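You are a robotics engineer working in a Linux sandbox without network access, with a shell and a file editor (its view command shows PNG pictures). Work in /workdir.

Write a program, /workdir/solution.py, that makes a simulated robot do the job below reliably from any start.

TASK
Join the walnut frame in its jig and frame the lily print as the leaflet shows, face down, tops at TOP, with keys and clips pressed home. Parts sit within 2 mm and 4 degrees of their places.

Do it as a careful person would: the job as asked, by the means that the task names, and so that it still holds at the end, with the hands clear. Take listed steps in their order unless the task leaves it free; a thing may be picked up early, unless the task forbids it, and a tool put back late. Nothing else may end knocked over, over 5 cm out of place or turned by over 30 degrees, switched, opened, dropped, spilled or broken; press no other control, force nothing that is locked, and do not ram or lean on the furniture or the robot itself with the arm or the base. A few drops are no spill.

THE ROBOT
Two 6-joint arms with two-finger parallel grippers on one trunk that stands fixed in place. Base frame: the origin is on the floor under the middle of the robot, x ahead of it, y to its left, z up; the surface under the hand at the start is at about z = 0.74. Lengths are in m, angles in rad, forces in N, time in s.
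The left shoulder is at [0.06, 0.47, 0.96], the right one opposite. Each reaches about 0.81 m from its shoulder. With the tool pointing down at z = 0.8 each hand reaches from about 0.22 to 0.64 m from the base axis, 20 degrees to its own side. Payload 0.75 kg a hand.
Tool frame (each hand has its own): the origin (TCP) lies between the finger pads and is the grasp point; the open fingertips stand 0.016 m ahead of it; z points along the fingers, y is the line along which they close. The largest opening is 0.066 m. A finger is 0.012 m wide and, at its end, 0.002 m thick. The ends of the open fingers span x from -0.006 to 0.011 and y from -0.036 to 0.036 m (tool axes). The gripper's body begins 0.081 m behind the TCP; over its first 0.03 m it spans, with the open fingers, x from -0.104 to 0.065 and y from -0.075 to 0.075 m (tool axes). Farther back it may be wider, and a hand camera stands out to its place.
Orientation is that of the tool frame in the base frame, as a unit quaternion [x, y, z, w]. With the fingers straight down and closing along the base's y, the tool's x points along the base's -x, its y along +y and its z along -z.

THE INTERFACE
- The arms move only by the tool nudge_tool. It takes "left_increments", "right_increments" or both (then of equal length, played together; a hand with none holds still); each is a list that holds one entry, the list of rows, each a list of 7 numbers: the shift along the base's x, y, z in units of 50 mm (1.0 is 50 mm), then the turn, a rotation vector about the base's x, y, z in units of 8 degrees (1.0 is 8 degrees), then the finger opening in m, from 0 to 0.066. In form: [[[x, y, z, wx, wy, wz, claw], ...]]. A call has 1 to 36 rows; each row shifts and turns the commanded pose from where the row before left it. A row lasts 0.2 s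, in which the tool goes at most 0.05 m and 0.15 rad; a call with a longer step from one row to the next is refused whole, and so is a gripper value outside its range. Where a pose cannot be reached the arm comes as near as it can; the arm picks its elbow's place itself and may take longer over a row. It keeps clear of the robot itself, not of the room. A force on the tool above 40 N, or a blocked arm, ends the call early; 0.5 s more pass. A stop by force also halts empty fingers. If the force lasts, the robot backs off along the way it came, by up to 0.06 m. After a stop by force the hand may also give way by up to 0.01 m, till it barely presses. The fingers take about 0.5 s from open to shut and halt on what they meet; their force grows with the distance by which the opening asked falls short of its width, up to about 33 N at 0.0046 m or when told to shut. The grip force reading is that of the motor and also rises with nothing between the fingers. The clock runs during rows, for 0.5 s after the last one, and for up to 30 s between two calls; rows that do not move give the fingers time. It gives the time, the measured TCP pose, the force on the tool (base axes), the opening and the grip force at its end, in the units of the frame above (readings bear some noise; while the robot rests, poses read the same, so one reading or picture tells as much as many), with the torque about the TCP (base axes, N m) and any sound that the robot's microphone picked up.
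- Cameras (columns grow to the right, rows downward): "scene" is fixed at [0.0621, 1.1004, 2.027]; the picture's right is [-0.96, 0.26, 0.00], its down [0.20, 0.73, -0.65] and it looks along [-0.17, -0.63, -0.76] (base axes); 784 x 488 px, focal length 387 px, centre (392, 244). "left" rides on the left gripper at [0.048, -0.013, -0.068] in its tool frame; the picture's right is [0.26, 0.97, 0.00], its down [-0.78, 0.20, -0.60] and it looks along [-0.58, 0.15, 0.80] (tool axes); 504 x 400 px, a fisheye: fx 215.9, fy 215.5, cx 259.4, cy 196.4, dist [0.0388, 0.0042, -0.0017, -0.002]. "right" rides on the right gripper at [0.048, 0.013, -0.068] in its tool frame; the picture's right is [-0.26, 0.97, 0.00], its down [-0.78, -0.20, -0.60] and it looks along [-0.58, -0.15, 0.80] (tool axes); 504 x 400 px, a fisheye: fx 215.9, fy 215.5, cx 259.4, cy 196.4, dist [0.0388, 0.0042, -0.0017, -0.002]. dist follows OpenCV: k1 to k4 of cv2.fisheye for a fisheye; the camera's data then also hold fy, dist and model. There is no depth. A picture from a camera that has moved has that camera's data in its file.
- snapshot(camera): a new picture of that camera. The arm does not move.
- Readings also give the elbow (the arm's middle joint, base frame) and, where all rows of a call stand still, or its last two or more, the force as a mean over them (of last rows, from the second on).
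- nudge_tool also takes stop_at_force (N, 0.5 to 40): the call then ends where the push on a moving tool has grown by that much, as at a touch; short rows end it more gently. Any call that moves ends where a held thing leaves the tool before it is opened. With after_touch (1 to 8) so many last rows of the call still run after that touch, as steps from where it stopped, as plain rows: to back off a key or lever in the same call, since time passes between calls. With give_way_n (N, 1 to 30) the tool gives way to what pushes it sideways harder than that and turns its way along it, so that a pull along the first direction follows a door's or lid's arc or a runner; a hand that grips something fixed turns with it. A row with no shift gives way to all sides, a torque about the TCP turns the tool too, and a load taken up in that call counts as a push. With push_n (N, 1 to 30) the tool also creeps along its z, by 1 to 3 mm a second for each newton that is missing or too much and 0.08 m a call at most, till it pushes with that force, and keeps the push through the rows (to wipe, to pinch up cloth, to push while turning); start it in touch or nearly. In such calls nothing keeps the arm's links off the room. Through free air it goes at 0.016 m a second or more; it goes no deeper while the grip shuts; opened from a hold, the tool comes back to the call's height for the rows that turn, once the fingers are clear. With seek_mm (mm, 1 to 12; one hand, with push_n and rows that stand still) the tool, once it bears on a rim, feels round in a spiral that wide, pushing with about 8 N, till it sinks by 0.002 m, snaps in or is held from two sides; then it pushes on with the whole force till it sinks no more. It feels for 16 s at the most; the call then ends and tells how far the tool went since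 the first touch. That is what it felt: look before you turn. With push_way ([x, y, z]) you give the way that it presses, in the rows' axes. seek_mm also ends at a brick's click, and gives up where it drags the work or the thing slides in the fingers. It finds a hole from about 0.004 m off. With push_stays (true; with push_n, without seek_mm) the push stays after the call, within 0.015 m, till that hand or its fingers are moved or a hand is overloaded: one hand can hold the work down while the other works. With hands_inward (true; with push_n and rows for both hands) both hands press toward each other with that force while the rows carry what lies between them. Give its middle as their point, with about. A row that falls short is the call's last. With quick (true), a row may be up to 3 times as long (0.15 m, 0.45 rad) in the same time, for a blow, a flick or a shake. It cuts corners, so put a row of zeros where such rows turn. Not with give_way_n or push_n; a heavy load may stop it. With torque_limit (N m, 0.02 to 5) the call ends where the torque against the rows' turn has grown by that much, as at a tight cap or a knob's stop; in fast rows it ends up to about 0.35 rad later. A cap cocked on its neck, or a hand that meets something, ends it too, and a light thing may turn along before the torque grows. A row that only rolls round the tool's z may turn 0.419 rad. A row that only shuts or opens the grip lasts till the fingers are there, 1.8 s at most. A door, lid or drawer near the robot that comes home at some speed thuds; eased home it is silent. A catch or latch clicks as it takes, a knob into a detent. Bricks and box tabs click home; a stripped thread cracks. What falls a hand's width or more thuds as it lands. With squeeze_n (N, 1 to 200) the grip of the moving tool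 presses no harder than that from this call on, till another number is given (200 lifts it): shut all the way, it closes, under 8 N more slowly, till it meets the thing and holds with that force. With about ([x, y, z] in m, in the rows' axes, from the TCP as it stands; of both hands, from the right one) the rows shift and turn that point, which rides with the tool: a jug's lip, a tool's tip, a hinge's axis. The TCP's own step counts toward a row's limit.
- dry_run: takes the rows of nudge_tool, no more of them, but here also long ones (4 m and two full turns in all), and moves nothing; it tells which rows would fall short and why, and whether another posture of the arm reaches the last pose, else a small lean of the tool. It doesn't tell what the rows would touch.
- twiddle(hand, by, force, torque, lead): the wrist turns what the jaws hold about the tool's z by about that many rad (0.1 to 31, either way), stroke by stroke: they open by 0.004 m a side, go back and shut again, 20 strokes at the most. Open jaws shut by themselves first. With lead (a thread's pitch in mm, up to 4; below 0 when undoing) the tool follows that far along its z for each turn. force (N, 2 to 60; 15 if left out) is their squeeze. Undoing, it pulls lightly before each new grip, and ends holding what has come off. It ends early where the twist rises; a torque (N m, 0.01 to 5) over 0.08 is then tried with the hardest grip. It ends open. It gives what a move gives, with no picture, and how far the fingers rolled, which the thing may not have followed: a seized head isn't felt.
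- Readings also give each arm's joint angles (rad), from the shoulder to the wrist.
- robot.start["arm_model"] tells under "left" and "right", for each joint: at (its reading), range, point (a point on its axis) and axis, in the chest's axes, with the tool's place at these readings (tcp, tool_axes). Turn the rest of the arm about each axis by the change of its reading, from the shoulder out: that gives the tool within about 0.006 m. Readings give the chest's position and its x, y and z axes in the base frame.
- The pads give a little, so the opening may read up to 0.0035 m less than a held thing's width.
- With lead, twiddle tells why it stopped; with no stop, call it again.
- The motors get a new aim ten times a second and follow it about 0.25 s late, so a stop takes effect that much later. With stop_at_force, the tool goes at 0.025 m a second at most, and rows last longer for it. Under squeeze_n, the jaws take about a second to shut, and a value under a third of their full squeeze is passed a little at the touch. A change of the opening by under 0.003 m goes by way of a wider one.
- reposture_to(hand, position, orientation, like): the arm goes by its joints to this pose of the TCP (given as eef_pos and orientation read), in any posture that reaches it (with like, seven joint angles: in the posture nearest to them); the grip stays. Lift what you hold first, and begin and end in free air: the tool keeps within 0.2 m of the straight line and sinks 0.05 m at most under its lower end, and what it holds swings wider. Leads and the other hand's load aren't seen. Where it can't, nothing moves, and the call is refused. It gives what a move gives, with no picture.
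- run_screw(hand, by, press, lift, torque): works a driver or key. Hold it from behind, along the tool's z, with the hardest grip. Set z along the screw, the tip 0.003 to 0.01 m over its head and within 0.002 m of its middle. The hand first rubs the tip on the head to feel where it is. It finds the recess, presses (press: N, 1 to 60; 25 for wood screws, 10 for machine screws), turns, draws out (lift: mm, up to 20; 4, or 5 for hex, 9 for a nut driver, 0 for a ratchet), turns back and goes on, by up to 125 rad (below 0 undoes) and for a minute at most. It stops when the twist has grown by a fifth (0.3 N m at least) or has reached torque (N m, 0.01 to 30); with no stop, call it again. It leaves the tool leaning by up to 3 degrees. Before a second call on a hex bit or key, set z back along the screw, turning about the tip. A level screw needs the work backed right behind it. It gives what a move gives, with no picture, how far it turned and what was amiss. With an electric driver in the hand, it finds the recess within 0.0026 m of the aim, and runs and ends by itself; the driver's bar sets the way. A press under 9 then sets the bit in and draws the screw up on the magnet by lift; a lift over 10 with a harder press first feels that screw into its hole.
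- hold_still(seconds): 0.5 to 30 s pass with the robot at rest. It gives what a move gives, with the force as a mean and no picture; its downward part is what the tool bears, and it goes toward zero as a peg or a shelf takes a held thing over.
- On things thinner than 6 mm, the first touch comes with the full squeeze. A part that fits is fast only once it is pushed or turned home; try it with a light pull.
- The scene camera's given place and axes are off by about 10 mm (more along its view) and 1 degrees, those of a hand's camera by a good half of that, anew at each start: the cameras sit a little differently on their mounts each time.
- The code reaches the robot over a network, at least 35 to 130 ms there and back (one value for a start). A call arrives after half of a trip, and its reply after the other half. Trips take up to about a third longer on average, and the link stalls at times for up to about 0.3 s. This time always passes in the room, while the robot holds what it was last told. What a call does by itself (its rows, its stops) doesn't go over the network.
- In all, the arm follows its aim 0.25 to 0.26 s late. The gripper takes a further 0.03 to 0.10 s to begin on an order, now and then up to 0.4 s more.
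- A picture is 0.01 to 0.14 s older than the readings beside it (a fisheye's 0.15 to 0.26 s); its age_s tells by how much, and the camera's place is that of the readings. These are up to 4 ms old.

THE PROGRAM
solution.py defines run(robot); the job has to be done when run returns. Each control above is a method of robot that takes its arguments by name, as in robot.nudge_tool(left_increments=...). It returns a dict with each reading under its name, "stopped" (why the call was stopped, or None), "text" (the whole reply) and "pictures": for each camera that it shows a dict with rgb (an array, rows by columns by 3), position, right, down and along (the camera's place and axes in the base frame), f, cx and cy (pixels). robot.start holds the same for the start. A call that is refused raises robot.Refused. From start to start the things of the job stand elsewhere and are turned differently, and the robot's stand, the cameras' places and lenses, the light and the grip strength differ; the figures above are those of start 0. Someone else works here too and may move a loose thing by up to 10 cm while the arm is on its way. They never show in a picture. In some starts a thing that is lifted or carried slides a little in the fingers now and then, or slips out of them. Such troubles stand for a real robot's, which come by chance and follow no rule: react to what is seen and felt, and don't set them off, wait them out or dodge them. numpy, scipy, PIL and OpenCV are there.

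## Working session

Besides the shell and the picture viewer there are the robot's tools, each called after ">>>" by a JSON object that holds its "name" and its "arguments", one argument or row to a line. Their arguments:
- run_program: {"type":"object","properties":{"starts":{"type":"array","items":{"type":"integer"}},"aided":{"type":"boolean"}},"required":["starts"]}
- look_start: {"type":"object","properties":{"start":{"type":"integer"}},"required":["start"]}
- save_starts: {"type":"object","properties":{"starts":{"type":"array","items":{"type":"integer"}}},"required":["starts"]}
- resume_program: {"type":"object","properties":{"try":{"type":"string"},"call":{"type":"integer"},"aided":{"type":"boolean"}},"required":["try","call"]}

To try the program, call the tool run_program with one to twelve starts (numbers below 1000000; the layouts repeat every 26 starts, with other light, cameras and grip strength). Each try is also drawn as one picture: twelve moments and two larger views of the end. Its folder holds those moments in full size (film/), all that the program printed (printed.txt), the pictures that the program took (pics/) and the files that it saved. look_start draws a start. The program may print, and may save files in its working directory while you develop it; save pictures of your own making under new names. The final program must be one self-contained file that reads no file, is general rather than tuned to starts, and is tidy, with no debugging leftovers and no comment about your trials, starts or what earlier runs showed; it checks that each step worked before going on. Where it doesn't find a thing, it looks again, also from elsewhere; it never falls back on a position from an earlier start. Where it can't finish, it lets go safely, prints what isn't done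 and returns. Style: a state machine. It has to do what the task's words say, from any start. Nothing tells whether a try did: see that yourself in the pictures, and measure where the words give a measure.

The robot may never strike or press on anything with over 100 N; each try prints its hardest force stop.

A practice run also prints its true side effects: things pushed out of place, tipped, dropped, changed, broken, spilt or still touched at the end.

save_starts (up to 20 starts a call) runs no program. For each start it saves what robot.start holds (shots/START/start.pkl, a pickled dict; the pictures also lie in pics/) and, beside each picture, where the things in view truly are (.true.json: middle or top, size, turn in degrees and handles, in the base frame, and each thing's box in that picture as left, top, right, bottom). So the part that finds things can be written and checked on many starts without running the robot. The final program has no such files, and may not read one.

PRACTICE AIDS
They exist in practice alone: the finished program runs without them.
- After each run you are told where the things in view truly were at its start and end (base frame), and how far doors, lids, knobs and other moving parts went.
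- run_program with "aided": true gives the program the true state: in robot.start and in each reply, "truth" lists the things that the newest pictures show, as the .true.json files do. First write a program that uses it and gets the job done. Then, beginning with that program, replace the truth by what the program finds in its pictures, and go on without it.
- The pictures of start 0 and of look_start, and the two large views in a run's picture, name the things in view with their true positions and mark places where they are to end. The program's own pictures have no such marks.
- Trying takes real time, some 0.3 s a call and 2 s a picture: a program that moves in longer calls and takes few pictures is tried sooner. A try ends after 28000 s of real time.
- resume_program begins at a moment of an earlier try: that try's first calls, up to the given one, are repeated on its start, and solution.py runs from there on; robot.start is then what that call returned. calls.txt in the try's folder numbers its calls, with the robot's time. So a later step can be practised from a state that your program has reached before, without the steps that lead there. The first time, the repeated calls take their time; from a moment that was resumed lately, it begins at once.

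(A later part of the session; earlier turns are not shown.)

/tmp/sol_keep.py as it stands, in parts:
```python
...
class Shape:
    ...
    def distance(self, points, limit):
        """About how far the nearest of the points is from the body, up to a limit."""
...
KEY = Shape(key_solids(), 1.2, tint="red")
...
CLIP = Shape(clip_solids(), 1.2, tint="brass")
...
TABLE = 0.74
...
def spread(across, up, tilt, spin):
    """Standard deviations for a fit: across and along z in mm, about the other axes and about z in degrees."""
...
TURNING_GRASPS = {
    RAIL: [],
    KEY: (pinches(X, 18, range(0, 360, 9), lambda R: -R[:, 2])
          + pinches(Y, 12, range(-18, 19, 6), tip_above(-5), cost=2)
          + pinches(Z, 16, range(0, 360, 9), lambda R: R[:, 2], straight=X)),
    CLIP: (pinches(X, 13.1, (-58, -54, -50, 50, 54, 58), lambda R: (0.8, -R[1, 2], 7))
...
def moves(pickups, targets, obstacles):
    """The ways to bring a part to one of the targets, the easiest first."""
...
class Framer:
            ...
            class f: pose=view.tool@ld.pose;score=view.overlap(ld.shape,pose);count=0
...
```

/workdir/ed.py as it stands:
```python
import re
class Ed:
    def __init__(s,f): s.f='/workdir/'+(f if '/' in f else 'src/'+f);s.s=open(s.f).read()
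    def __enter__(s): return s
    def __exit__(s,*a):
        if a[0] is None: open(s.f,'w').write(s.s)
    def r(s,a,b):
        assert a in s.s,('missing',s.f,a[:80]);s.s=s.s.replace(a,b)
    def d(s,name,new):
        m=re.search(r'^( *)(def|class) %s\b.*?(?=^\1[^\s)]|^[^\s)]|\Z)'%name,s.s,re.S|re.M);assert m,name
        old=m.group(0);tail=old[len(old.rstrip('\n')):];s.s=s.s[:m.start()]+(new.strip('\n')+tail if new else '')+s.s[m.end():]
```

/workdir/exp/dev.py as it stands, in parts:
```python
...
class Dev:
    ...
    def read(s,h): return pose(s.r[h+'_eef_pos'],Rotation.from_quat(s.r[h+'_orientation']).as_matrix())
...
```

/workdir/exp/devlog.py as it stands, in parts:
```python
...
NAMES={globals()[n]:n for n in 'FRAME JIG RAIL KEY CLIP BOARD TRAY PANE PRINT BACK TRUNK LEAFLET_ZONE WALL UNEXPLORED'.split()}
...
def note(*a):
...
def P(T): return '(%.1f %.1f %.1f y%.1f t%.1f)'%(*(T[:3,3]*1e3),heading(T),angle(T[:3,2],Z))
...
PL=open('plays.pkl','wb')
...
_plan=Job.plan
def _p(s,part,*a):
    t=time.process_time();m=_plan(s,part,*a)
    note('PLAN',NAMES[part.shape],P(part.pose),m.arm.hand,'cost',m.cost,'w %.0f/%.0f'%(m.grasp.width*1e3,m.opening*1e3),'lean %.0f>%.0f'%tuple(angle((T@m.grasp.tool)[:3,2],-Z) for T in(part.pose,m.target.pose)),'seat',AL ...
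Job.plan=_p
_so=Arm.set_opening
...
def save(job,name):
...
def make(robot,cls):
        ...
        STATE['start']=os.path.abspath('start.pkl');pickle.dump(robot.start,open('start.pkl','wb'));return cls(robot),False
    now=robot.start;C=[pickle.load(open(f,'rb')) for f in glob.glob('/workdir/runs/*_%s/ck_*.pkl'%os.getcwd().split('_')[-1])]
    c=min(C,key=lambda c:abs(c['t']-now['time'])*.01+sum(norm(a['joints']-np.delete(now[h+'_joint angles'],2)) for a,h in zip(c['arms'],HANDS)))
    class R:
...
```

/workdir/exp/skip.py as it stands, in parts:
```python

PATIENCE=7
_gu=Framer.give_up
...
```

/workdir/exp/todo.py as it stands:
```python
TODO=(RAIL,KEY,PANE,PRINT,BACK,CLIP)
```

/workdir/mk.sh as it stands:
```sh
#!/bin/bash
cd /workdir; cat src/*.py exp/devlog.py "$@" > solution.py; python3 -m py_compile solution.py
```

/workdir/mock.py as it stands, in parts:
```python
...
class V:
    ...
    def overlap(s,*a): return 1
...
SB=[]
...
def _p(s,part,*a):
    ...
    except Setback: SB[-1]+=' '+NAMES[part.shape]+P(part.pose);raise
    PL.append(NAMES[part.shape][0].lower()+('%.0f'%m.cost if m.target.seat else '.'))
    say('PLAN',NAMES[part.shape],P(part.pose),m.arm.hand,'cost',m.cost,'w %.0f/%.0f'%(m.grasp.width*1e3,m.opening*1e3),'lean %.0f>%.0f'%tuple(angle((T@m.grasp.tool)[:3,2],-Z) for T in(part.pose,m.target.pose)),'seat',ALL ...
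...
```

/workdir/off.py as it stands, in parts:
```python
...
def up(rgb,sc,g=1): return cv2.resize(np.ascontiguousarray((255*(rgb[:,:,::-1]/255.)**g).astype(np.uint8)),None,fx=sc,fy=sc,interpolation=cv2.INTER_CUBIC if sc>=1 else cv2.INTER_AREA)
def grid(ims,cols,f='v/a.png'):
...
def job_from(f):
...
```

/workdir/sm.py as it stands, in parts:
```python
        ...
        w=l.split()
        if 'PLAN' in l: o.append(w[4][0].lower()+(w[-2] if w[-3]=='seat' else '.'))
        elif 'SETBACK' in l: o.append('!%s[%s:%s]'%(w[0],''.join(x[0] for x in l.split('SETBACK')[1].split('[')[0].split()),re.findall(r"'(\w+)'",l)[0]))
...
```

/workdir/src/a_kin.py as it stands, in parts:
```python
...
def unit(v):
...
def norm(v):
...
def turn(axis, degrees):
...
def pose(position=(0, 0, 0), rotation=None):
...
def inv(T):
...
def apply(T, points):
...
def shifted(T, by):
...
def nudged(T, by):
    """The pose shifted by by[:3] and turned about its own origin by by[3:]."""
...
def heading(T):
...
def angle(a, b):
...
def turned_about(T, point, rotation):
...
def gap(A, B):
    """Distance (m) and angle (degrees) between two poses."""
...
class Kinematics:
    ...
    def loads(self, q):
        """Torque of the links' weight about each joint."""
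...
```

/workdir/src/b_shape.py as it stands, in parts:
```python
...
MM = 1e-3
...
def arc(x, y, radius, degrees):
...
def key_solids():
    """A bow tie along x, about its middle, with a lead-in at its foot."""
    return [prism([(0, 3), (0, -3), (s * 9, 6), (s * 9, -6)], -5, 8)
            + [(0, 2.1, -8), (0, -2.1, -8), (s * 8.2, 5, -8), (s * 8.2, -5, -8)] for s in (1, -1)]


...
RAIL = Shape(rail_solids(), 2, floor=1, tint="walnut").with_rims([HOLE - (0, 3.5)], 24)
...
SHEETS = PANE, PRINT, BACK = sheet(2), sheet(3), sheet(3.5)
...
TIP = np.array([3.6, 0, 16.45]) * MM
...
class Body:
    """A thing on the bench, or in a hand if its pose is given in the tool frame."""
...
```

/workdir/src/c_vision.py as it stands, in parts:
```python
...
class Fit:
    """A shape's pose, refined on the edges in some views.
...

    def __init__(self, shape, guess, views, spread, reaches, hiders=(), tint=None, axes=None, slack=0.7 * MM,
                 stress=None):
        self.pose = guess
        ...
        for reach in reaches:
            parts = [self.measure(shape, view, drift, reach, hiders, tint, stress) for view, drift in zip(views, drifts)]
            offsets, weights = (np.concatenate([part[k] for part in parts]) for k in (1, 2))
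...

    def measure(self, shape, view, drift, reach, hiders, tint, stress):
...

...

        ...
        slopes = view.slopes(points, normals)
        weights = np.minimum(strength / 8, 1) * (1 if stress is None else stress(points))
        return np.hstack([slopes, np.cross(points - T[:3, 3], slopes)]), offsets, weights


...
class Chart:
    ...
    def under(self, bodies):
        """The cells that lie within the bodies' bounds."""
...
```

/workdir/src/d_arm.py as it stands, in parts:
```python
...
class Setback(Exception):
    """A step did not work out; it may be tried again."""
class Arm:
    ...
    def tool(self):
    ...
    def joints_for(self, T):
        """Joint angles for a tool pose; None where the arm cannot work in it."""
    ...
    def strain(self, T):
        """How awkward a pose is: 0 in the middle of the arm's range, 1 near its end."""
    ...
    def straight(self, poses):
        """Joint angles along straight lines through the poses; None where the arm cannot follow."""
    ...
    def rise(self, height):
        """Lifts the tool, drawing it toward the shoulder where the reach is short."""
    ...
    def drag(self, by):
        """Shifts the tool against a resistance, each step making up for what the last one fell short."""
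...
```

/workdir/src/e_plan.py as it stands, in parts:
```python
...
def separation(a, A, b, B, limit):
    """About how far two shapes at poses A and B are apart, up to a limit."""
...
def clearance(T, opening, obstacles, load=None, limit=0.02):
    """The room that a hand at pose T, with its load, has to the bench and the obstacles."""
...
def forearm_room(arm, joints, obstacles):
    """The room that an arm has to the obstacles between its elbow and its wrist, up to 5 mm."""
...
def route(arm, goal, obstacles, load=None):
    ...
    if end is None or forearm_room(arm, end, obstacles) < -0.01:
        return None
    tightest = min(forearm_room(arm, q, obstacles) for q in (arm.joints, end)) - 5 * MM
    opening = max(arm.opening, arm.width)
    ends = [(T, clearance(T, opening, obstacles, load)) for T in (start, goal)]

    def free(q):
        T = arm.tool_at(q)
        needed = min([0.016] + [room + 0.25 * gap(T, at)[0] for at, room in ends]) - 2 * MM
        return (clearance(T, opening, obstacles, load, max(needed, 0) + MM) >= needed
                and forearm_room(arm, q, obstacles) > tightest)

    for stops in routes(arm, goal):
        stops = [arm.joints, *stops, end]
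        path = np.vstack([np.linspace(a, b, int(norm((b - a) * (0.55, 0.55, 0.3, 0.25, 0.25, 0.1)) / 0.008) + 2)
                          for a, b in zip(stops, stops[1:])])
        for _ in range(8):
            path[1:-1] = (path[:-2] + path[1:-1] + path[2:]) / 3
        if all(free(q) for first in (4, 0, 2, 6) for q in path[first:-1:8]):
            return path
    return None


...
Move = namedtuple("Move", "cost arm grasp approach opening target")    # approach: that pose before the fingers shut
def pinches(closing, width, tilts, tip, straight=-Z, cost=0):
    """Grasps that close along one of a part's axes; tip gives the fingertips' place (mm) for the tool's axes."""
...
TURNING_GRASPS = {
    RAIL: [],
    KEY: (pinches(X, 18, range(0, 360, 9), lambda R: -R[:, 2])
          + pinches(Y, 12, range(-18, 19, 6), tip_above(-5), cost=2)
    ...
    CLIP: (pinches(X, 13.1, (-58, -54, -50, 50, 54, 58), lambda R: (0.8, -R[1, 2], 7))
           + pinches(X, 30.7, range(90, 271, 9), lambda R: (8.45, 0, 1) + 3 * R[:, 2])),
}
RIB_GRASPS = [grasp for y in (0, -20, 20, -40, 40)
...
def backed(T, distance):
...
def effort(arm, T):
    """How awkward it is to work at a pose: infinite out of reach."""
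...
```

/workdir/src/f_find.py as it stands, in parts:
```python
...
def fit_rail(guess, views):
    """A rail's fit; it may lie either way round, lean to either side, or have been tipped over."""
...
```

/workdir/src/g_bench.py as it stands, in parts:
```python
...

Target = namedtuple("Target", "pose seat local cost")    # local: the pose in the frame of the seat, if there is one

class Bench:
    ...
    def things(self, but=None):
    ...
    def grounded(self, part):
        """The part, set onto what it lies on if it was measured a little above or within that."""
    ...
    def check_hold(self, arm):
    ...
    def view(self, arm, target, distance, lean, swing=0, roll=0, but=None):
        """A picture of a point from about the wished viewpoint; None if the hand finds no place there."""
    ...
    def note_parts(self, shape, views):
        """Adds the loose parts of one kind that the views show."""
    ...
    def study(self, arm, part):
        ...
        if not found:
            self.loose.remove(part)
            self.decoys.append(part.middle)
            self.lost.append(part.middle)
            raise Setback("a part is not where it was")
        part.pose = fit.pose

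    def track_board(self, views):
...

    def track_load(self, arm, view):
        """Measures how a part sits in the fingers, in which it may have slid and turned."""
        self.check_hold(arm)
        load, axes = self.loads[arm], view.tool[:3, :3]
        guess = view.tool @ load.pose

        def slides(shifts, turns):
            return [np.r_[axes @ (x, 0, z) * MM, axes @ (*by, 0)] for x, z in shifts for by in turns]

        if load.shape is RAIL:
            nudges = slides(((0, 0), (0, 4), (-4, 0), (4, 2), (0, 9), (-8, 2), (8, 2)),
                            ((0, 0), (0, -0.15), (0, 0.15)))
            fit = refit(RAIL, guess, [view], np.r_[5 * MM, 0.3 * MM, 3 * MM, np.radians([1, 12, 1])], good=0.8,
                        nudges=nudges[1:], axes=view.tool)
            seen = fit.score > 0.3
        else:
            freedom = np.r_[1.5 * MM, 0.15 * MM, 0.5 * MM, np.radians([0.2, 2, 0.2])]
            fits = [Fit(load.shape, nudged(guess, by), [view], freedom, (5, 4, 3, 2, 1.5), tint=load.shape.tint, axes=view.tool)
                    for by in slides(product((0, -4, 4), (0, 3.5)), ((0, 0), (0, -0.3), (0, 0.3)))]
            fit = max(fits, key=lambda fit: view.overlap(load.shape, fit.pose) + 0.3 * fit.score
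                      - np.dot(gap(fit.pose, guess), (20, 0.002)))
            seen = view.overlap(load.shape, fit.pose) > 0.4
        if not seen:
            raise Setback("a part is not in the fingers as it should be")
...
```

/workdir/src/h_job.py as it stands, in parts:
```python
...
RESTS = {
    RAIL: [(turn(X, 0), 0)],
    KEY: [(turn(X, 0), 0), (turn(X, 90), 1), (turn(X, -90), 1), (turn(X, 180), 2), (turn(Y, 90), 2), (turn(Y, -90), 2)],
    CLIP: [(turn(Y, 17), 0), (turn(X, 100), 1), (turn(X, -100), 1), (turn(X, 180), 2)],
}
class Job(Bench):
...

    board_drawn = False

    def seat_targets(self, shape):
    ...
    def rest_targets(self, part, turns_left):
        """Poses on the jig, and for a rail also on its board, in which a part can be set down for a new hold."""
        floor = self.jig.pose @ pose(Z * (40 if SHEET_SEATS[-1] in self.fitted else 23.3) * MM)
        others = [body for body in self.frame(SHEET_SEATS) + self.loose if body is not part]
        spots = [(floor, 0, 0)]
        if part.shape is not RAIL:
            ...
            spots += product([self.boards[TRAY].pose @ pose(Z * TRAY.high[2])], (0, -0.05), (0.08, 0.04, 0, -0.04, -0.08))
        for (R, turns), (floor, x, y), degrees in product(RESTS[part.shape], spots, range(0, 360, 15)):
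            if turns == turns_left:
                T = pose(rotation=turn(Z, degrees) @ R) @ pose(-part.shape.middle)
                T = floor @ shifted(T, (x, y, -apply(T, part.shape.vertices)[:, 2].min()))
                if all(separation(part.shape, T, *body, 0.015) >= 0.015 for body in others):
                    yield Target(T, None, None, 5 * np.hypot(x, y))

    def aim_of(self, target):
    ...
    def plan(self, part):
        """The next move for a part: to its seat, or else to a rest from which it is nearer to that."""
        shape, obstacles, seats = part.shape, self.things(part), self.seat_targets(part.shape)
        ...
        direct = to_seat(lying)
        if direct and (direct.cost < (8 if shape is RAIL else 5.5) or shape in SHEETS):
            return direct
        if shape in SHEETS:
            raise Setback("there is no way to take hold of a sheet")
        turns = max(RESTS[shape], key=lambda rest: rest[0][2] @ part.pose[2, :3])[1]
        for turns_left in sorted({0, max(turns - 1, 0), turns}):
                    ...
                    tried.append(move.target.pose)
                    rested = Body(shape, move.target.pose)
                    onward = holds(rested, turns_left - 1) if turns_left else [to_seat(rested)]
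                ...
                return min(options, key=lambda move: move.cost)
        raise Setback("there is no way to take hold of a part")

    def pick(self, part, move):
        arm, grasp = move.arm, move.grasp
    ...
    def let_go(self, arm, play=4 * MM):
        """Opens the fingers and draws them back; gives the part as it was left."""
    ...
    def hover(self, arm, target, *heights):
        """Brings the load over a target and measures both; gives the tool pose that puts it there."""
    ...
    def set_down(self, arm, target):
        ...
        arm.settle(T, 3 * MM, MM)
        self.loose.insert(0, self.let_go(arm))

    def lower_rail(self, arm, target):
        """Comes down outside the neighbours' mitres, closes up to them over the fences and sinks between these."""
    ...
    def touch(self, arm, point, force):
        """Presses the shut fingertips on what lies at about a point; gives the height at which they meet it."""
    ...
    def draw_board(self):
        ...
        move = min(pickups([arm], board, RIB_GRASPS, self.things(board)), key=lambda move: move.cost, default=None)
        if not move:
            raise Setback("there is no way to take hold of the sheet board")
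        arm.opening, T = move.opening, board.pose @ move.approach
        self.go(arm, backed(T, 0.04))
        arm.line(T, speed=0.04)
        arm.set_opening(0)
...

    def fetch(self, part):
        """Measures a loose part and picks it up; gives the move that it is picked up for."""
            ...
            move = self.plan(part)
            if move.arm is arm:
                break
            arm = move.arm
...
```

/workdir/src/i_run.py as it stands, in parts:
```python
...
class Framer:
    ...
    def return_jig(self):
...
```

```bash
cd /workdir; export OMP_NUM_THREADS=1; cat > t48.py <<'E'
from ed import *
with Ed('c_vision.py') as e:
    e.r("slack=0.7 * MM,\n                 stress=None):","slack=0.7 * MM):")
    e.r(", tint, stress)",", tint)")
    e.r(" * (1 if stress is None else stress(points))","")
with Ed('b_shape.py') as e:
    e.r('''(s * 9, 6), (s * 9, -6)], -5, 8)
            + [(0, 2.1, -8), (0, -2.1, -8), (s * 8.2, 5, -8), (s * 8.2, -5, -8)]''','''(s * 8.85, 5.9), (s * 8.85, -5.9)], -5, 7.9)
            + [(0, 2.1, -7.9), (0, -2.1, -7.9), (s * 8.05, 4.9, -7.9), (s * 8.05, -4.9, -7.9)]''')
with Ed('g_bench.py') as e:
    e.d('track_load','''    def track_load(self, arm, view):
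        """Measures how a part sits in the fingers, in which it may have slid and turned."""
        self.check_hold(arm)
        load, axes = self.loads[arm], view.tool[:3, :3]
        shape, guess = load.shape, view.tool @ load.pose

        def fits(slides, pitch, mm, degrees, reaches):
            return [Fit(shape, nudged(guess, np.r_[axes @ (x, 0, z) * MM, by * axes[:, 1]]), [view],
                        np.r_[np.multiply(mm, MM), np.radians(degrees)], reaches, tint=shape.tint, axes=view.tool)
                    for x, z in slides for by in (0, -pitch, pitch)]

        if shape is RAIL:
            fit = max(fits(((0, 0), (0, 4), (-4, 0), (4, 2), (0, 9), (-8, 2), (8, 2)), 0.15, (2, 0.3, 1), (0.05, 6, 1),
                           (7, 5, 4, 3, 2, 1.5, 1.5)), key=lambda fit: fit.score - 8 * gap(fit.pose, guess)[0])
            seen = fit.score > 0.3
        else:
            fit = max(fits(product((0, -4, 4), (0, 3.5)), 0.3, (1.5, 0.15, 0.5), (0.2, 2, 0.2), (5, 4, 3, 2, 1.5)),
                      key=lambda fit: view.overlap(shape, fit.pose) + 0.3 * fit.score - np.dot(gap(fit.pose, guess), (20, 0.002)))
            seen = view.overlap(shape, fit.pose) > 0.4
        if not seen:
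            raise Setback("a part is not in the fingers as it should be")
        load.pose = inv(view.tool) @ fit.pose
''')
    e.r('''Target = namedtuple("Target", "pose seat local cost")    # local: the pose in the frame of the seat, if there is one''',
        '''Target = namedtuple("Target", "pose seat local cost")    # local: the pose relative to where the part then ends up''')
    e.r('''            self.loose.remove(part)
            self.decoys.append(part.middle)
            self.lost.append(part.middle)
            raise Setback("a part is not where it was")
        part.pose = fit.pose
''','''            self.forget(part)
            raise Setback("a part is not where it was")
        part.pose = fit.pose

    def forget(self, part):
        self.loose.remove(part)
        self.decoys.append(part.middle)
        self.lost.append(part.middle)
''')
with Ed('e_plan.py') as e:
    e.r("    RAIL: [],\n","    RAIL: pinches(Z, 24, range(-24, 25, 6), lambda R: (0, 2 + 4.85 * abs(R[1, 0]), 12), straight=-Y)\n"
        "    + pinches(Z, 24, range(-24, 25, 6), lambda R: (0, -7 - 4.85 * abs(R[1, 0]), 12), straight=Y),\n")
    e.r("RAIL: pinches(Z, 24","RAIL: (pinches(Z, 24");e.r("\n    + pinches(Z, 24","\n           + pinches(Z, 24");e.r("straight=Y),","straight=Y)),")
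    e.r("lambda R: (8.45, 0, 1) + 3 * R[:, 2])),","""lambda R: (8.45, 0, 1) + 3 * R[:, 2])
           + pinches(Z, 2.1, (70, 80, 90, 100, -70, -80, -90, -100), lambda R: (16, 0, 1) + R[:, 2], straight=-X, cost=2)),""")
    e.d('pickups','''def best_opening(T, width, plays, obstacles):
    """The most room that the fingers can have as they come at a part and shut, and the opening that gives it."""
    room, opening = -1, 0
    for play in plays:
        if room < play:
            here = min(clearance(backed(T, back), width + 2 * play, obstacles, limit=play) for back in (0, 0.015))
            room, opening = max((room, opening), (round(here, 4), width + 2 * play))
    return min(room, clearance(T, width, obstacles, limit=8 * MM)) if room > 0 else room, opening


def pickups(arms, part, grasps, obstacles):
    """The ways to take hold of a part, as moves that lack a target.

    Where reach or room is short the fingers meet the part askew, and it aligns itself as they shut."""
    sheet, leaning = part.shape in SHEETS, part.shape is RAIL and 8 < angle(part.pose[:3, 2], Z) < 60
    skews = (0, 4, -4, 8, -8, 11, -11, 14, -14) if sheet else (0, 8, -8, 14, -14) if leaning else (0,)
    for arm, grasp in product(arms, grasps):
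        approaches = [(turned_about(grasp.tool, apply(grasp.tool, TIP), turn(grasp.tool[:3, 0], skew)), grasp.cost + (skew / 6) ** 2)
                      for skew in skews]
        for cost, approach in sorted(((effort(arm, part.pose @ at) + extra, at) for at, extra in approaches
                                      if part.pose[2, :3] @ at[:3, 2] < -0.45
                                      and arm.strain(shifted(part.pose @ at, 0.04 * Z)) < 1.7), key=lambda pair: pair[0]):
            T = part.pose @ approach
            if (cost < np.inf and forearm_room(arm, arm.joints_for(T), obstacles) > 0
                    and arm.straight([backed(T, 0.035), T, shifted(T, 0.04 * Z)])):
                room, opening = best_opening(T, grasp.width, np.array([16, 12] if sheet else [8, 5, 3, 2]) * MM, obstacles)
                if room > 0.3 * MM:
                    yield Move(cost + 2 * MM / room, arm, grasp, approach, opening, None)
                    break
''')
with Ed('h_job.py') as e:
    e.r("RAIL: [(turn(X, 0), 0)],","RAIL: [(turn(X, 0), 0), (turn(X, 90), 1), (turn(X, -90), 1)],")
    e.r('''        """Poses on the jig, and for a rail also on its board, in which a part can be set down for a new hold."""
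''','''        """Poses on the jig, and for a rail also on its board, in which a part can be set down for a new hold.

        A rail that lies on its side is stood on an edge, from which it tips onto its face."""
''')
    e.r('''        for (R, turns), (floor, x, y), degrees in product(RESTS[part.shape], spots, range(0, 360, 15)):
            if turns == turns_left:
                T = pose(rotation=turn(Z, degrees) @ R) @ pose(-part.shape.middle)
                T = floor @ shifted(T, (x, y, -apply(T, part.shape.vertices)[:, 2].min()))
                if all(separation(part.shape, T, *body, 0.015) >= 0.015 for body in others):
                    yield Target(T, None, None, 5 * np.hypot(x, y))
''','''        local, side = pose(), np.sign(part.pose[2, 1])
        if part.shape is RAIL and abs(part.pose[2, 1]) > 0.8 and not turns_left:
            local = turned_about(local, -side * RAIL.high[1] * Y, turn(X, 42 * side))
        for (R, turns), (floor, x, y), degrees in product(RESTS[part.shape], spots, range(0, 360, 15)):
            if turns == turns_left:
                T = pose(rotation=turn(Z, degrees) @ R) @ pose(-part.shape.middle)
                T = floor @ shifted(T, (x, y, -apply(T, part.shape.vertices)[:, 2].min()))
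                if all(separation(part.shape, T, *body, 0.015) >= 0.015 for body in others):
                    yield Target(T @ local, None, local, 5 * np.hypot(x, y))
''')
    e.r("rested = Body(shape, move.target.pose)","rested = Body(shape, move.target.pose @ inv(move.target.local))")
    e.r('''        if direct and (direct.cost < (8 if shape is RAIL else 5.5) or shape in SHEETS):
            return direct
        if shape in SHEETS:
            raise Setback("there is no way to take hold of a sheet")
''','''        if shape in SHEETS or (direct and direct.cost < (8 if shape is RAIL else 5.5)):
            return direct
''')
    e.r('''        raise Setback("there is no way to take hold of a part")

    def pick(''','''        return None

    def rake(self, arm, part):
        """Draws a part that offers no hold into the open, with the fingertips on it."""
        obstacles = self.things(part)

        def room(by):
            return sum(min(separation(part.shape, shifted(part.pose, share * by + 4 * MM * Z), *body, 0.15), 0.15) ** 0.5
                       for share in (0.5, 1) for body in obstacles)

        by = max((np.array([x, y, 0]) for x, y in arc(0, 0, 0.02, range(0, 360, 30))), key=room)
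        corners = apply(part.pose, part.shape.vertices)
        top = corners[corners[:, 2] > corners[:, 2].max() - 0.1 * part.shape.radius - MM].mean(axis=0)
        self.touch(arm, top, 2.5)
        arm.drag(by)
        arm.rise(0.03)
        part.pose = shifted(part.pose, 0.7 * by)

    def pick(''')
    e.r("min(separation(part.shape, shifted(part.pose, share * by + 4 * MM * Z), *body, 0.15), 0.15) ** 0.5","max(separation(part.shape, shifted(part.pose, share * by + 3 * MM * Z), *body, 0.15), 0) ** 0.25")
    e.r("        self.loose.insert(0, self.let_go(arm))\n","        self.loose.insert(0, self.let_go(arm))\n        self.loose[0].pose = self.loose[0].pose @ inv(target.local)\n")
    e.r('''            if move.arm is arm:
''','''            if not move:
                self.make_way(arm, part)
                raise Setback("there is no way to take hold of a part")
            if move.arm is arm:
''')
    e.r('''    def fetch(self, part):''','''    def make_way(self, arm, part):
        """A part that offers no hold is measured once more, then doubted and sought anew, then raked free."""
        self.dead_ends += 1
        if part.shape not in SHEETS and self.dead_ends % 3 == 2:
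            self.forget(part)
        elif part.shape not in SHEETS and self.dead_ends % 3 == 0:
            self.rake(arm, part)

    def fetch(self, part):''')
    e.r("    board_drawn = False\n","    board_drawn, dead_ends = False, 0\n")
    e.r("from which it is nearer to that.\"\"\"","from which it is nearer to that; None if there is none.\"\"\"")
s=open('exp/devlog.py').read()
s=s.replace("m=_plan(s,part,*a)\n","m=_plan(s,part,*a)\n    if not m: note('NOPLAN',NAMES[part.shape],P(part.pose));STATE['np']=STATE.get('np',0)+1;save(s,'n%d'%STATE['np']);return m\n").replace("ck_*.pkl","ck_[0-9]*.pkl")
open('exp/devlog.py','w').write(s)
s=open('mock.py').read()
s=s.replace("    PL.append(NAMES","    if not m: SB.append('noplan '+NAMES[part.shape]+P(part.pose));return m\n    PL.append(NAMES")
open('mock.py','w').write(s)
E
PYTHONPATH=. python3 t48.py; sed -i "s/if 'PLAN' in l:/if ' PLAN' in l:/" sm.py; cat > t49.py <<'E'
from mock import *
VERB[0]=1
for run,ck,who in(('029_start1',14,'small'),('029_start11',14,'small'),('029_start20',3,'study'),('029_start0',3,'study')):
    job=job_from(run+'/ck_%d.pkl'%ck);f=[f for f in fits(run) if f['who']==who][-1];S=globals()[f['shape']];job.loose=[b for b in job.loose if b.shape is not S]+[Body(S,f['pose'])];p=job.loose[-1]
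    for i in range(5):
        m=job.plan(p)
        if not m or m.target.seat: print(bool(m));break
        p.pose=m.target.pose@inv(m.target.local)
E
timeout 200 python3 t49.py | cut -c6-150
```

```text
PLAN CLIP (482.6 373.7 748.6 y12.8 t124.8) left cost 6.61 w 2/8 lean 39>22 seat (447.4 -36.6 786.0 y72.7 t100.0) 1.1s
PLAN CLIP (447.4 -36.6 786.0 y72.7 t100.0) right cost 7.33 w 13/29 lean 42>60 seat (446.9 -54.2 787.1 y-92.3 t17.0) 4.5s
PLAN CLIP (446.9 -54.2 787.1 y-92.3 t17.0) right cost 2.54 w 7/23 lean 35>18 seat 13 0.3s

PLAN CLIP (453.0 114.7 744.5 y130.3 t99.1) left cost 5.99 w 2/8 lean 15>14 seat (424.5 -41.8 786.0 y87.8 t100.0) 1.5s
PLAN CLIP (424.5 -41.8 786.0 y87.8 t100.0) right cost 6.36 w 13/29 lean 42>60 seat (419.5 -59.8 787.1 y-77.2 t17.0) 4.6s
PLAN CLIP (419.5 -59.8 787.1 y-77.2 t17.0) right cost 1.62 w 7/23 lean 29>12 seat 13 0.3s

PLAN RAIL (555.5 -523.6 746.6 y32.6 t29.3) right cost 3.26 w 34/50 lean 29>0 seat 3 0.3s
```

```bash
cd /workdir; export OMP_NUM_THREADS=1; cat > t48.py <<'E'
from ed import *
with Ed('h_job.py') as e:
    e.r('''FITTING_GRASPS[shape] + TURNING_GRASPS[shape]
                      if any(''','''FITTING_GRASPS[shape] + TURNING_GRASPS[shape] if shape is RAIL
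                      or any(''')
with Ed('i_run.py') as e:
    e.r('''        missing = Counter''','''        with suppress(*self.troubles):
            if self.job.fitted:
                self.return_jig()
        missing = Counter''')
E
PYTHONPATH=. python3 t48.py; timeout 200 python3 t49.py | cut -c6-150 | tail -3; cat > t54.py <<'E'
from off import *
for run in('029_start1','029_start13'):
    L=load(run);F=fits(run);job=job_from(run+'/ck_4.pkl');o=[]
    for i,f in enumerate(F[:-2]):
        if f['who']=='track_load' and f['shape']=='KEY' and F[i+2]['who']=='track_socket' and F[i-1]['who']=='pick':
            v=view(L[f['views'][0]]);a=job.right;a.width=v.width;job.loads[a]=Body(KEY,inv(v.tool)@f['guess']);job.track_load(a,v);T=v.tool@job.loads[a].pose
            A=np.array([unit(v.tool[:3,0]*(1,1,0)),v.tool[:3,1],Z]);print('%.0f'%np.degrees(np.arcsin(v.tool[2,0])),A@(T-f['pose'])[:3,3]*1e3,end='; ')
E
python3 t54.py; echo; grep -h "feel\|touch\|heard\|small CLIP" runs/029_start13/log.txt | sed 's/TEXT None//' | awk '$1>930' | cut -c1-75 | tr -s ' ' | sed 's/ c[0-9]* v[0-9]*//' | tr '\n' ';'
```

```text
PLAN RAIL (555.5 -523.6 746.6 y32.6 t29.3) right cost 3.26 w 34/50 lean 29>0 seat 3 0.3s


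-6 [0.27 0.04 0.33]; 12 [0.05 0.   0.09]; 12 [0.04 0.04 0.08]; -36 [0.23 0.08 0.11]; -36 [0.2  0.09 0.07]; -6 [ 0.16 -0.    0.22]; 6 [0.11 0.03 0.26]; 12 [0.09 0.02 0.11]; -30 [0.32 0.07 0.22]; 
 933 touch 0.04;1002 touch 1.55;1009 touch 0.54;1076 touch 0.95;1083 touch 0.38;1152 touch 0.91;1160 touch 0.34;1180 f151 small CLIP 0.6 435 [6.4 4.4 -6.6|-3.9 0.3 -145.7];1219 feel True 14 [-0.8 -0.4 2.1|-0.3 -0.3 -0.4];1220 heard: snap;1236 f157 small CLIP 0.59 429 [0.7 7.1 -2.2|0.4 -0.2 -92.6];1253 f158 small CLIP 0.73 445 [-3.8 -7.3 4.8|60.3 93.7 79.4];1296 f161 small CLIP 0.65 427 [-0.9 -7.3 0.1|-12.3 13.3 73.6];1320 feel True 4 [0.2 0.5 2.7|0.4 -0.1 -0.2];1321 heard: snap;1337 f167 small CLIP 0.66 430 [-8.0 1.7 -2.1|-0.3 0.2 -2.0];1354 f168 small CLIP 0.69 420 [-3.8 7.1 3.7|10.0 15.6 -63.9];1398 f171 small CLIP 0.62 399 [-0.6 7.0 0.9|12.9 15.0 -75.5];1441 feel False 17 [0.1 -0.5 6.1|0.5 -0.5 -0.0];1463 feel False 15 [0.4 -1.1 6.2|0.3 -0.4 0.3];1494 feel True 24 [-0.9 -2.1 2.2|-0.0 -0.4 -0.0];1513 f183 small CLIP 0.63 417 [-0.5 -9.0 -0.8|0.7 1.2 89.4];1524 heard: snap;1527 touch 1.14;1546 f184 small CLIP 0.64 434 [-2.1 6.2 -0.5|-69.4 82.6 -71.2];1586 f187 small CLIP 0.6 425 [8.7 5.1 -0.0|-17.1 129.7 -108.5];1633 f190 small CLIP 0.65 435 [-0.1 9.5 -1.1|12.3 15.5 -88.3];1679 feel False 18 [-0.8 -0.5 3.3|0.3 -0.2 0.1];1706 heard: snap;1706 feel True 20 [0.2 0.4 2.1|0.4 -0.3 0.3];1727 f199 small CLIP 0.74 427 [9.2 0.4 -2.2|-0.5 -0.5 177.3];
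```

```bash
cd /workdir; export OMP_NUM_THREADS=1; cat > t55.py <<'E'
from off import *
for run in sys.argv[1:]:
    L=load(run);F=fits(run);rows={}
    for i,f in enumerate(F):
        if f['who']=='track_socket':
            k=next(g for g in F[i::-1] if g['who']=='track_load');n=f['views'][0];S=globals()[k['shape']];w=k['shape'].lower()
            if w not in os.environ.get('W','clip'): continue
            c=apply(k['pose'],S.middle);s=apply(f['pose'],S.middle)
            K=min(things(L[n],w),key=lambda x:norm(x['centre']-c));v=view(L[n])
            E_=next((x for e in L[n:] for x in things(e,w) if norm(x['centre']-s)<.016 and x['centre'][2]<(.7855 if S is CLIP else .7745)),None)
            if E_: rows.setdefault((tuple((s[:2]*20).round()),round(np.degrees(np.arcsin(v.tool[2,0]))/6)*6,round(v.width*500)*2),[]).append(np.r_[np.array([unit(v.tool[:3,0]*(1,1,0)),v.tool[:3,1],Z])@((c-K['centre'])-(s-E_['centre']))*1e3,K['tilt'],(heading(k['pose'])-K['yaw']-heading(f['pose'])+E_['yaw']+45)%90-45])
    for key,r in rows.items(): print(run[9:],'lean',key[1],'w',key[2],'n',len(r),np.mean(r,0).round(1))
E
python3 t55.py 029_start1 029_start11 029_start13; grep -h "feel" runs/029_start1/log.txt runs/029_start11/log.txt | awk '$1>1150' | cut -c17-50 | tr '\n' ';';  cat >> t49.py <<'E'
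ob=job.things(p);g=job.grounded(p);H=list(pickups(job.arms,g,TURNING_GRASPS[RAIL],ob));R=list(job.rest_targets(p,0));print('     ',p.pose[2,:3],len(H),len(R),len(list(islice(moves(H,R,ob),20))),len(list(islice(moves(H,R,ob[-3:-2]),20))),len(list(pickups(job.arms,g,TURNING_GRASPS[RAIL],ob[:1]))))
E
sed -i "s/^for run,ck,who in(.*/for run,ck,who in(('029_start0',3,'study'),):/" t49.py; python3 t49.py
```

```text
1 lean 6 w 6 n 1 [0.2 0.2 0.1 1.  0.2]
1 lean 12 w 8 n 1 [-0.2  1.2  0.5  1.  -0.2]
1 lean 0 w 6 n 1 [-0.3  0.  -0.8  1.  -1. ]
11 lean -6 w 8 n 1 [-1.9 -1.4 -0.8  1.  -0.6]
11 lean 12 w 6 n 1 [ 0.5  3.3 -0.5  1.   0.1]
11 lean 6 w 6 n 1 [-0.1  0.6  0.1  1.  -0.1]
13 lean -12 w 8 n 1 [-1.  -0.5  1.   1.  -0.6]
13 lean -12 w 8 n 1 [-0.8  1.2  0.5  2.   0.1]
13 lean -6 w 8 n 1 [ 0.5  0.4 -0.6  3.   1.9]
13 lean -24 w 8 n 2 [-0.3  0.5 -1.1 19.   2.1]
13 lean 18 w 8 n 2 [ 0.2 -0.5  1.6  1.5  0. ]
 feel True 6 [-0.2 0.3 1.7|-0.3 -0; feel True 4 [-0.4 -0.0 2.4|-0.3 -; feel True 14 [0.3 0.4 2.7|0.1 -0.; feel True 5 [-1.0 -0.3 2.9|-0.1 -; feel True 4 [-0.5 -1.0 2.9|-0.7 -; feel True 5 [0.7 0.5 3.0|0.3 -0.4;False
      [ 0.02 -1.   -0.  ] 0 238 0 0 0
```

```bash
cd /workdir; export OMP_NUM_THREADS=1; cat > t48.py <<'E'
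from ed import *
with Ed('f_find.py') as e:
    e.d('fit_rail','''def fit_rail(guess, views):
    """A rail's fit; it may lie either way round, lean to either side, or have been tipped over."""
    def sunk(T):
        return max(TABLE - apply(T, RAIL.vertices)[:, 2].min(), 0)

    def merit(fit):
        return fit.score + 0.05 * fit.pose[2, 2] - 15 * max(sunk(fit.pose) - 6 * MM, 0)

    found = []
    for rolls in ((0, -18, 18), (-90, 90, 180)):
        starts = [guess @ pose(RAIL.middle, turn(Z, spin) @ turn(X, roll)) @ pose(-RAIL.middle)
                  for spin in (0, 180) for roll in rolls]
        fits = [Fit(RAIL, shifted(T, sunk(T) * Z), views, spread(10, 10, 10, 5), (6, 4, 3, 2), tint=RAIL.tint, slack=MM)
                for T in starts]
        found += [Fit(RAIL, fit.pose, views, spread(10, 10, 10, 5), (3, 2, 1.5, 1.5), tint=RAIL.tint, slack=MM)
                  for fit in sorted(fits, key=merit)[-3:]]
        best = max(found, key=merit)
        if best.score < 0.3 or merit(best) > 0.7:
            break
    return best
''')
with Ed('h_job.py') as e:
    e.r('''            T = self.hover(arm, target, 0.027)
''','''            T = self.hover(arm, target, 0.027)
            if load.shape is KEY:    # its rounded edges make it look farther from the camera than it is
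                T = shifted(T, T[:3, :3] @ unit((load.pose - arm.mount)[:3, 3]) * (1.2, 1.2, 0) * MM)
''')
    e.r("120 if radius < 2 * MM else 60)), 3 * MM)","120 if radius < 2 * MM else 60)), 3.4 * MM)")
E
PYTHONPATH=. python3 t48.py; cat > t49.py <<'E'
from off import *
run='029_start0';L=load(run);f=[f for f in fits(run) if f['who']=='study'][-1];V=[view(L[n]) for n in f['views']];g=fit_rail(f['guess'],V)
print(len(V),P(g.pose),g.score,g.pose[2,:3],apply(g.pose,RAIL.middle))
job=job_from(run+'/ck_3.pkl');job.loose=[b for b in job.loose if b.shape is not RAIL]+[Body(RAIL,g.pose)];p=job.loose[-1];m=job.plan(p)
print(m and (m.cost,P(m.target.pose),m.grasp.width,m.opening,P(m.target.pose@m.grasp.tool)))
run='029_start3';L=load(run);job=job_from(run+'/ck_3.pkl');job.loose=[b for b in job.loose if b.shape is not RAIL];t=time.time();job.note_parts(RAIL,[view(L[n]) for n in(62,63,64)]);print([P(b.pose) for b in job.loose if b.shape is RAIL],time.time()-t)
E
python3 t49.py; grep -n "FOUND RAIL\|study RAIL 0.[0-4]" runs/029_start0/log.txt | cut -c1-130
```

```text
1 (505.3 -569.7 753.5 y-27.1 t88.5) 0.7873768573912953 [0.01 1.   0.03] [ 0.5  -0.58  0.75]
(np.float64(3.453418860992206), '(524.2 -389.6 759.5 y47.2 t42.1)', 0.024, np.float64(0.04), '(522.5 -383.1 780.8 y-132.8 t132.1)')
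['(468.2 37.7 750.6 y-176.0 t89.0)'] 1.7650556564331055
1:  89 c47 v21 FOUND RAIL [[516, -546, 749], [501, -475, 760], [549, -294, 759], [514, -416, 760]]
22: 183 c105 v37 FOUND RAIL [[501, -475, 760], [549, -294, 759], [514, -416, 760], [526, -280, 780]]
65: 345 c217 v61   f95 study RAIL 0.26 744 [-2.5 3.0 9.0|-4.5 -37.9 173.2]
67: 355 c225 v64 FOUND RAIL [[549, -294, 759], [485, -559, 760]]
81: 412 c262 v73   f112 study RAIL 0.34 795 [-6.9 -14.2 3.8|-39.2 21.5 -0.3]
83: 423 c271 v76 FOUND RAIL []
85: 437 c281 v80 FOUND RAIL [[497, -573, 748]]
```

```bash
cd /workdir; export OMP_NUM_THREADS=1; cat > t48.py <<'E'
from ed import *
with Ed('f_find.py') as e:
    e.r('''all(separation(*rail, *other, MM) > -4 * MM for other in rails + taken
                                    if other.shape is RAIL):''','''all(RAIL.distance(apply(inv(other.pose), [rail.middle]), 0.02) > 8 * MM
                                    for other in rails + taken if other.shape is RAIL):''')
E
PYTHONPATH=. python3 t48.py; cat > t49.py <<'E'
from off import *
import off
_f=off.fit_rail
def f(g,V):
    r=_f(g,V);print(P(g),P(r.pose),round(r.score,2));return r
off.fit_rail=f
run='029_start3';L=load(run);job=job_from(run+'/ck_3.pkl');job.loose=[b for b in job.loose if b.shape is not RAIL];V=[view(L[n]) for n in(62,63,64)];job.note_parts(RAIL,V);print([P(b.pose) for b in job.loose if b.shape is RAIL])
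grid([up(v.rgb,.6) for v in V],3)
E
python3 t49.py
```

```text
(397.0 -425.1 752.0 y6.0 t0.0) (402.4 -423.5 749.6 y4.9 t2.4) 0.71
(517.0 -413.1 752.0 y6.0 t0.0) (508.8 -414.1 750.5 y4.6 t4.0) 0.25
(277.0 -441.1 752.0 y9.0 t0.0) (277.6 -434.4 751.9 y4.7 t4.6) 0.25
(521.0 -441.1 752.0 y-18.0 t0.0) (513.4 -449.4 746.8 y-26.0 t20.8) 0.14
(393.0 -397.1 752.0 y-18.0 t0.0) (388.3 -393.5 770.5 y-15.5 t25.8) 0.17
(465.0 46.9 752.0 y-9.0 t0.0) (468.2 37.7 750.6 y-176.0 t89.0) 0.78
(533.0 -33.1 752.0 y-81.0 t0.0) (515.1 -40.3 755.6 y-88.1 t47.9) 0.74
['(468.2 37.7 750.6 y-176.0 t89.0)']
```

View /workdir/v/a.png

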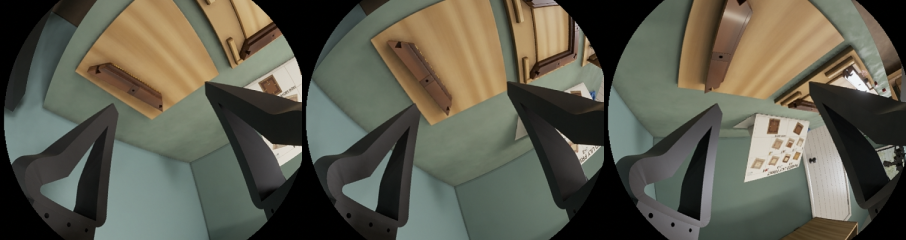

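```bash
cd /workdir; export OMP_NUM_THREADS=1; cat > t48.py <<'E'
from ed import *
with Ed('f_find.py') as e:
    e.r('''    for fit in sorted(fits, key=lambda fit: -fit.score):
        rail''','''    for fit in sorted(fits, key=lambda fit: -fit.score * fit.support):
        rail''')
    e.r("* ~chart.under(taken)\n\n    def pattern","* ~chart.under(taken, 0.02)\n\n    def pattern")
with Ed('c_vision.py') as e:
    e.r("def under(self, bodies):","def under(self, bodies, margin=0):")
    e.r("(local > shape.low[:2]) & (local < shape.high[:2])","(local > shape.low[:2] - margin) & (local < shape.high[:2] + margin)")
E
PYTHONPATH=. python3 t48.py; python3 t49.py | tail -1; (TMO=100 python3 mock.py 1 12 18 > m1.txt 2>&1 ) &  TMO=100 python3 mock.py 2 20 14 > m2.txt 2>&1; wait; cut -c1-330 m1.txt m2.txt; sed -i 's/^PATIENCE=7/PATIENCE=9/' exp/skip.py; ./mk.sh exp/e12.py exp/skip.py exp/todo.py
```

```text
['(402.4 -423.5 749.6 y4.9 t2.4)']
1 d(place)] ~~~~~~~^^^^^^^^^^^^^^^^^^^^^^^^^^^^^ File "/workdir/src/f_find.py", line 23, in patches mask = (view.tint(tint) * view.clear > 0.5).astype(np.uint8) ^^^^^^^^^ AttributeError: 'V' object has no attribute 'tint'
1 done 14 1025s cpu 35 r1r.r2r2r0k1k.k1k.k1k.k3p2p3b4c1c2c.c1 {'noplan CLIP(441.9 372.5 755.6 y-35.7 t125.0)': 2, 'there is no way to take hold of a part fetch/pick/run': 2}
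12 _jig_back() ~~~~~~~~~~~~~~~~~^^ File "/workdir/src/h_job.py", line 361, in push_jig_back arm.push(shifted(T, (distance + 0.008) * X), 20, X, stride=0.015) ~~~~~~~~^^^^^^^^^^^^^^^^^^^^^^^^^^^^^^^^^^^^^^^^^^^^^^^^^^^^^^^^^ TypeError: _push() takes 3 positional arguments but 4 were given
12 done 15 1081s cpu 32 r0r1r1r0k1k.k0k.k0k4k4p2p2b4c2c3c.c0c.c.c.c1 
18 _jig_back() ~~~~~~~~~~~~~~~~~^^ File "/workdir/src/h_job.py", line 361, in push_jig_back arm.push(shifted(T, (distance + 0.008) * X), 20, X, stride=0.015) ~~~~~~~~^^^^^^^^^^^^^^^^^^^^^^^^^^^^^^^^^^^^^^^^^^^^^^^^^^^^^^^^^ TypeError: _push() takes 3 positional arguments but 4 were given
18 done 15 1103s cpu 34 r0r3r3r0k1k.k1k.k.k.k1k4k4p2p2b4c1c2c.c0c.c.c2 
2 _jig_back() ~~~~~~~~~~~~~~~~~^^ File "/workdir/src/h_job.py", line 361, in push_jig_back arm.push(shifted(T, (distance + 0.008) * X), 20, X, stride=0.015) ~~~~~~~~^^^^^^^^^^^^^^^^^^^^^^^^^^^^^^^^^^^^^^^^^^^^^^^^^^^^^^^^^ TypeError: _push() takes 3 positional arguments but 4 were given
2 done 15 1194s cpu 38 r1r4r5r1k.k.k.k0k0k.k2k.k.k.k4p2p3b5c1c2c.c1c.c3 
20 _jig_back() ~~~~~~~~~~~~~~~~~^^ File "/workdir/src/h_job.py", line 361, in push_jig_back arm.push(shifted(T, (distance + 0.008) * X), 20, X, stride=0.015) ~~~~~~~~^^^^^^^^^^^^^^^^^^^^^^^^^^^^^^^^^^^^^^^^^^^^^^^^^^^^^^^^^ TypeError: _push() takes 3 positional arguments but 4 were given
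20 done 15 1029s cpu 40 r0r3r4r2k0k.k1k.k1k.k3p2p2b2c1c3c.c1c.c2 
14 _jig_back() ~~~~~~~~~~~~~~~~~^^ File "/workdir/src/h_job.py", line 361, in push_jig_back arm.push(shifted(T, (distance + 0.008) * X), 20, X, stride=0.015) ~~~~~~~~^^^^^^^^^^^^^^^^^^^^^^^^^^^^^^^^^^^^^^^^^^^^^^^^^^^^^^^^^ TypeError: _push() takes 3 positional arguments but 4 were given
14 done 15 1165s cpu 39 r1r7r4r0k.k.k.k0k1k.k2k.k4p2p3b4c1c2c.c1c.c.c3 
```

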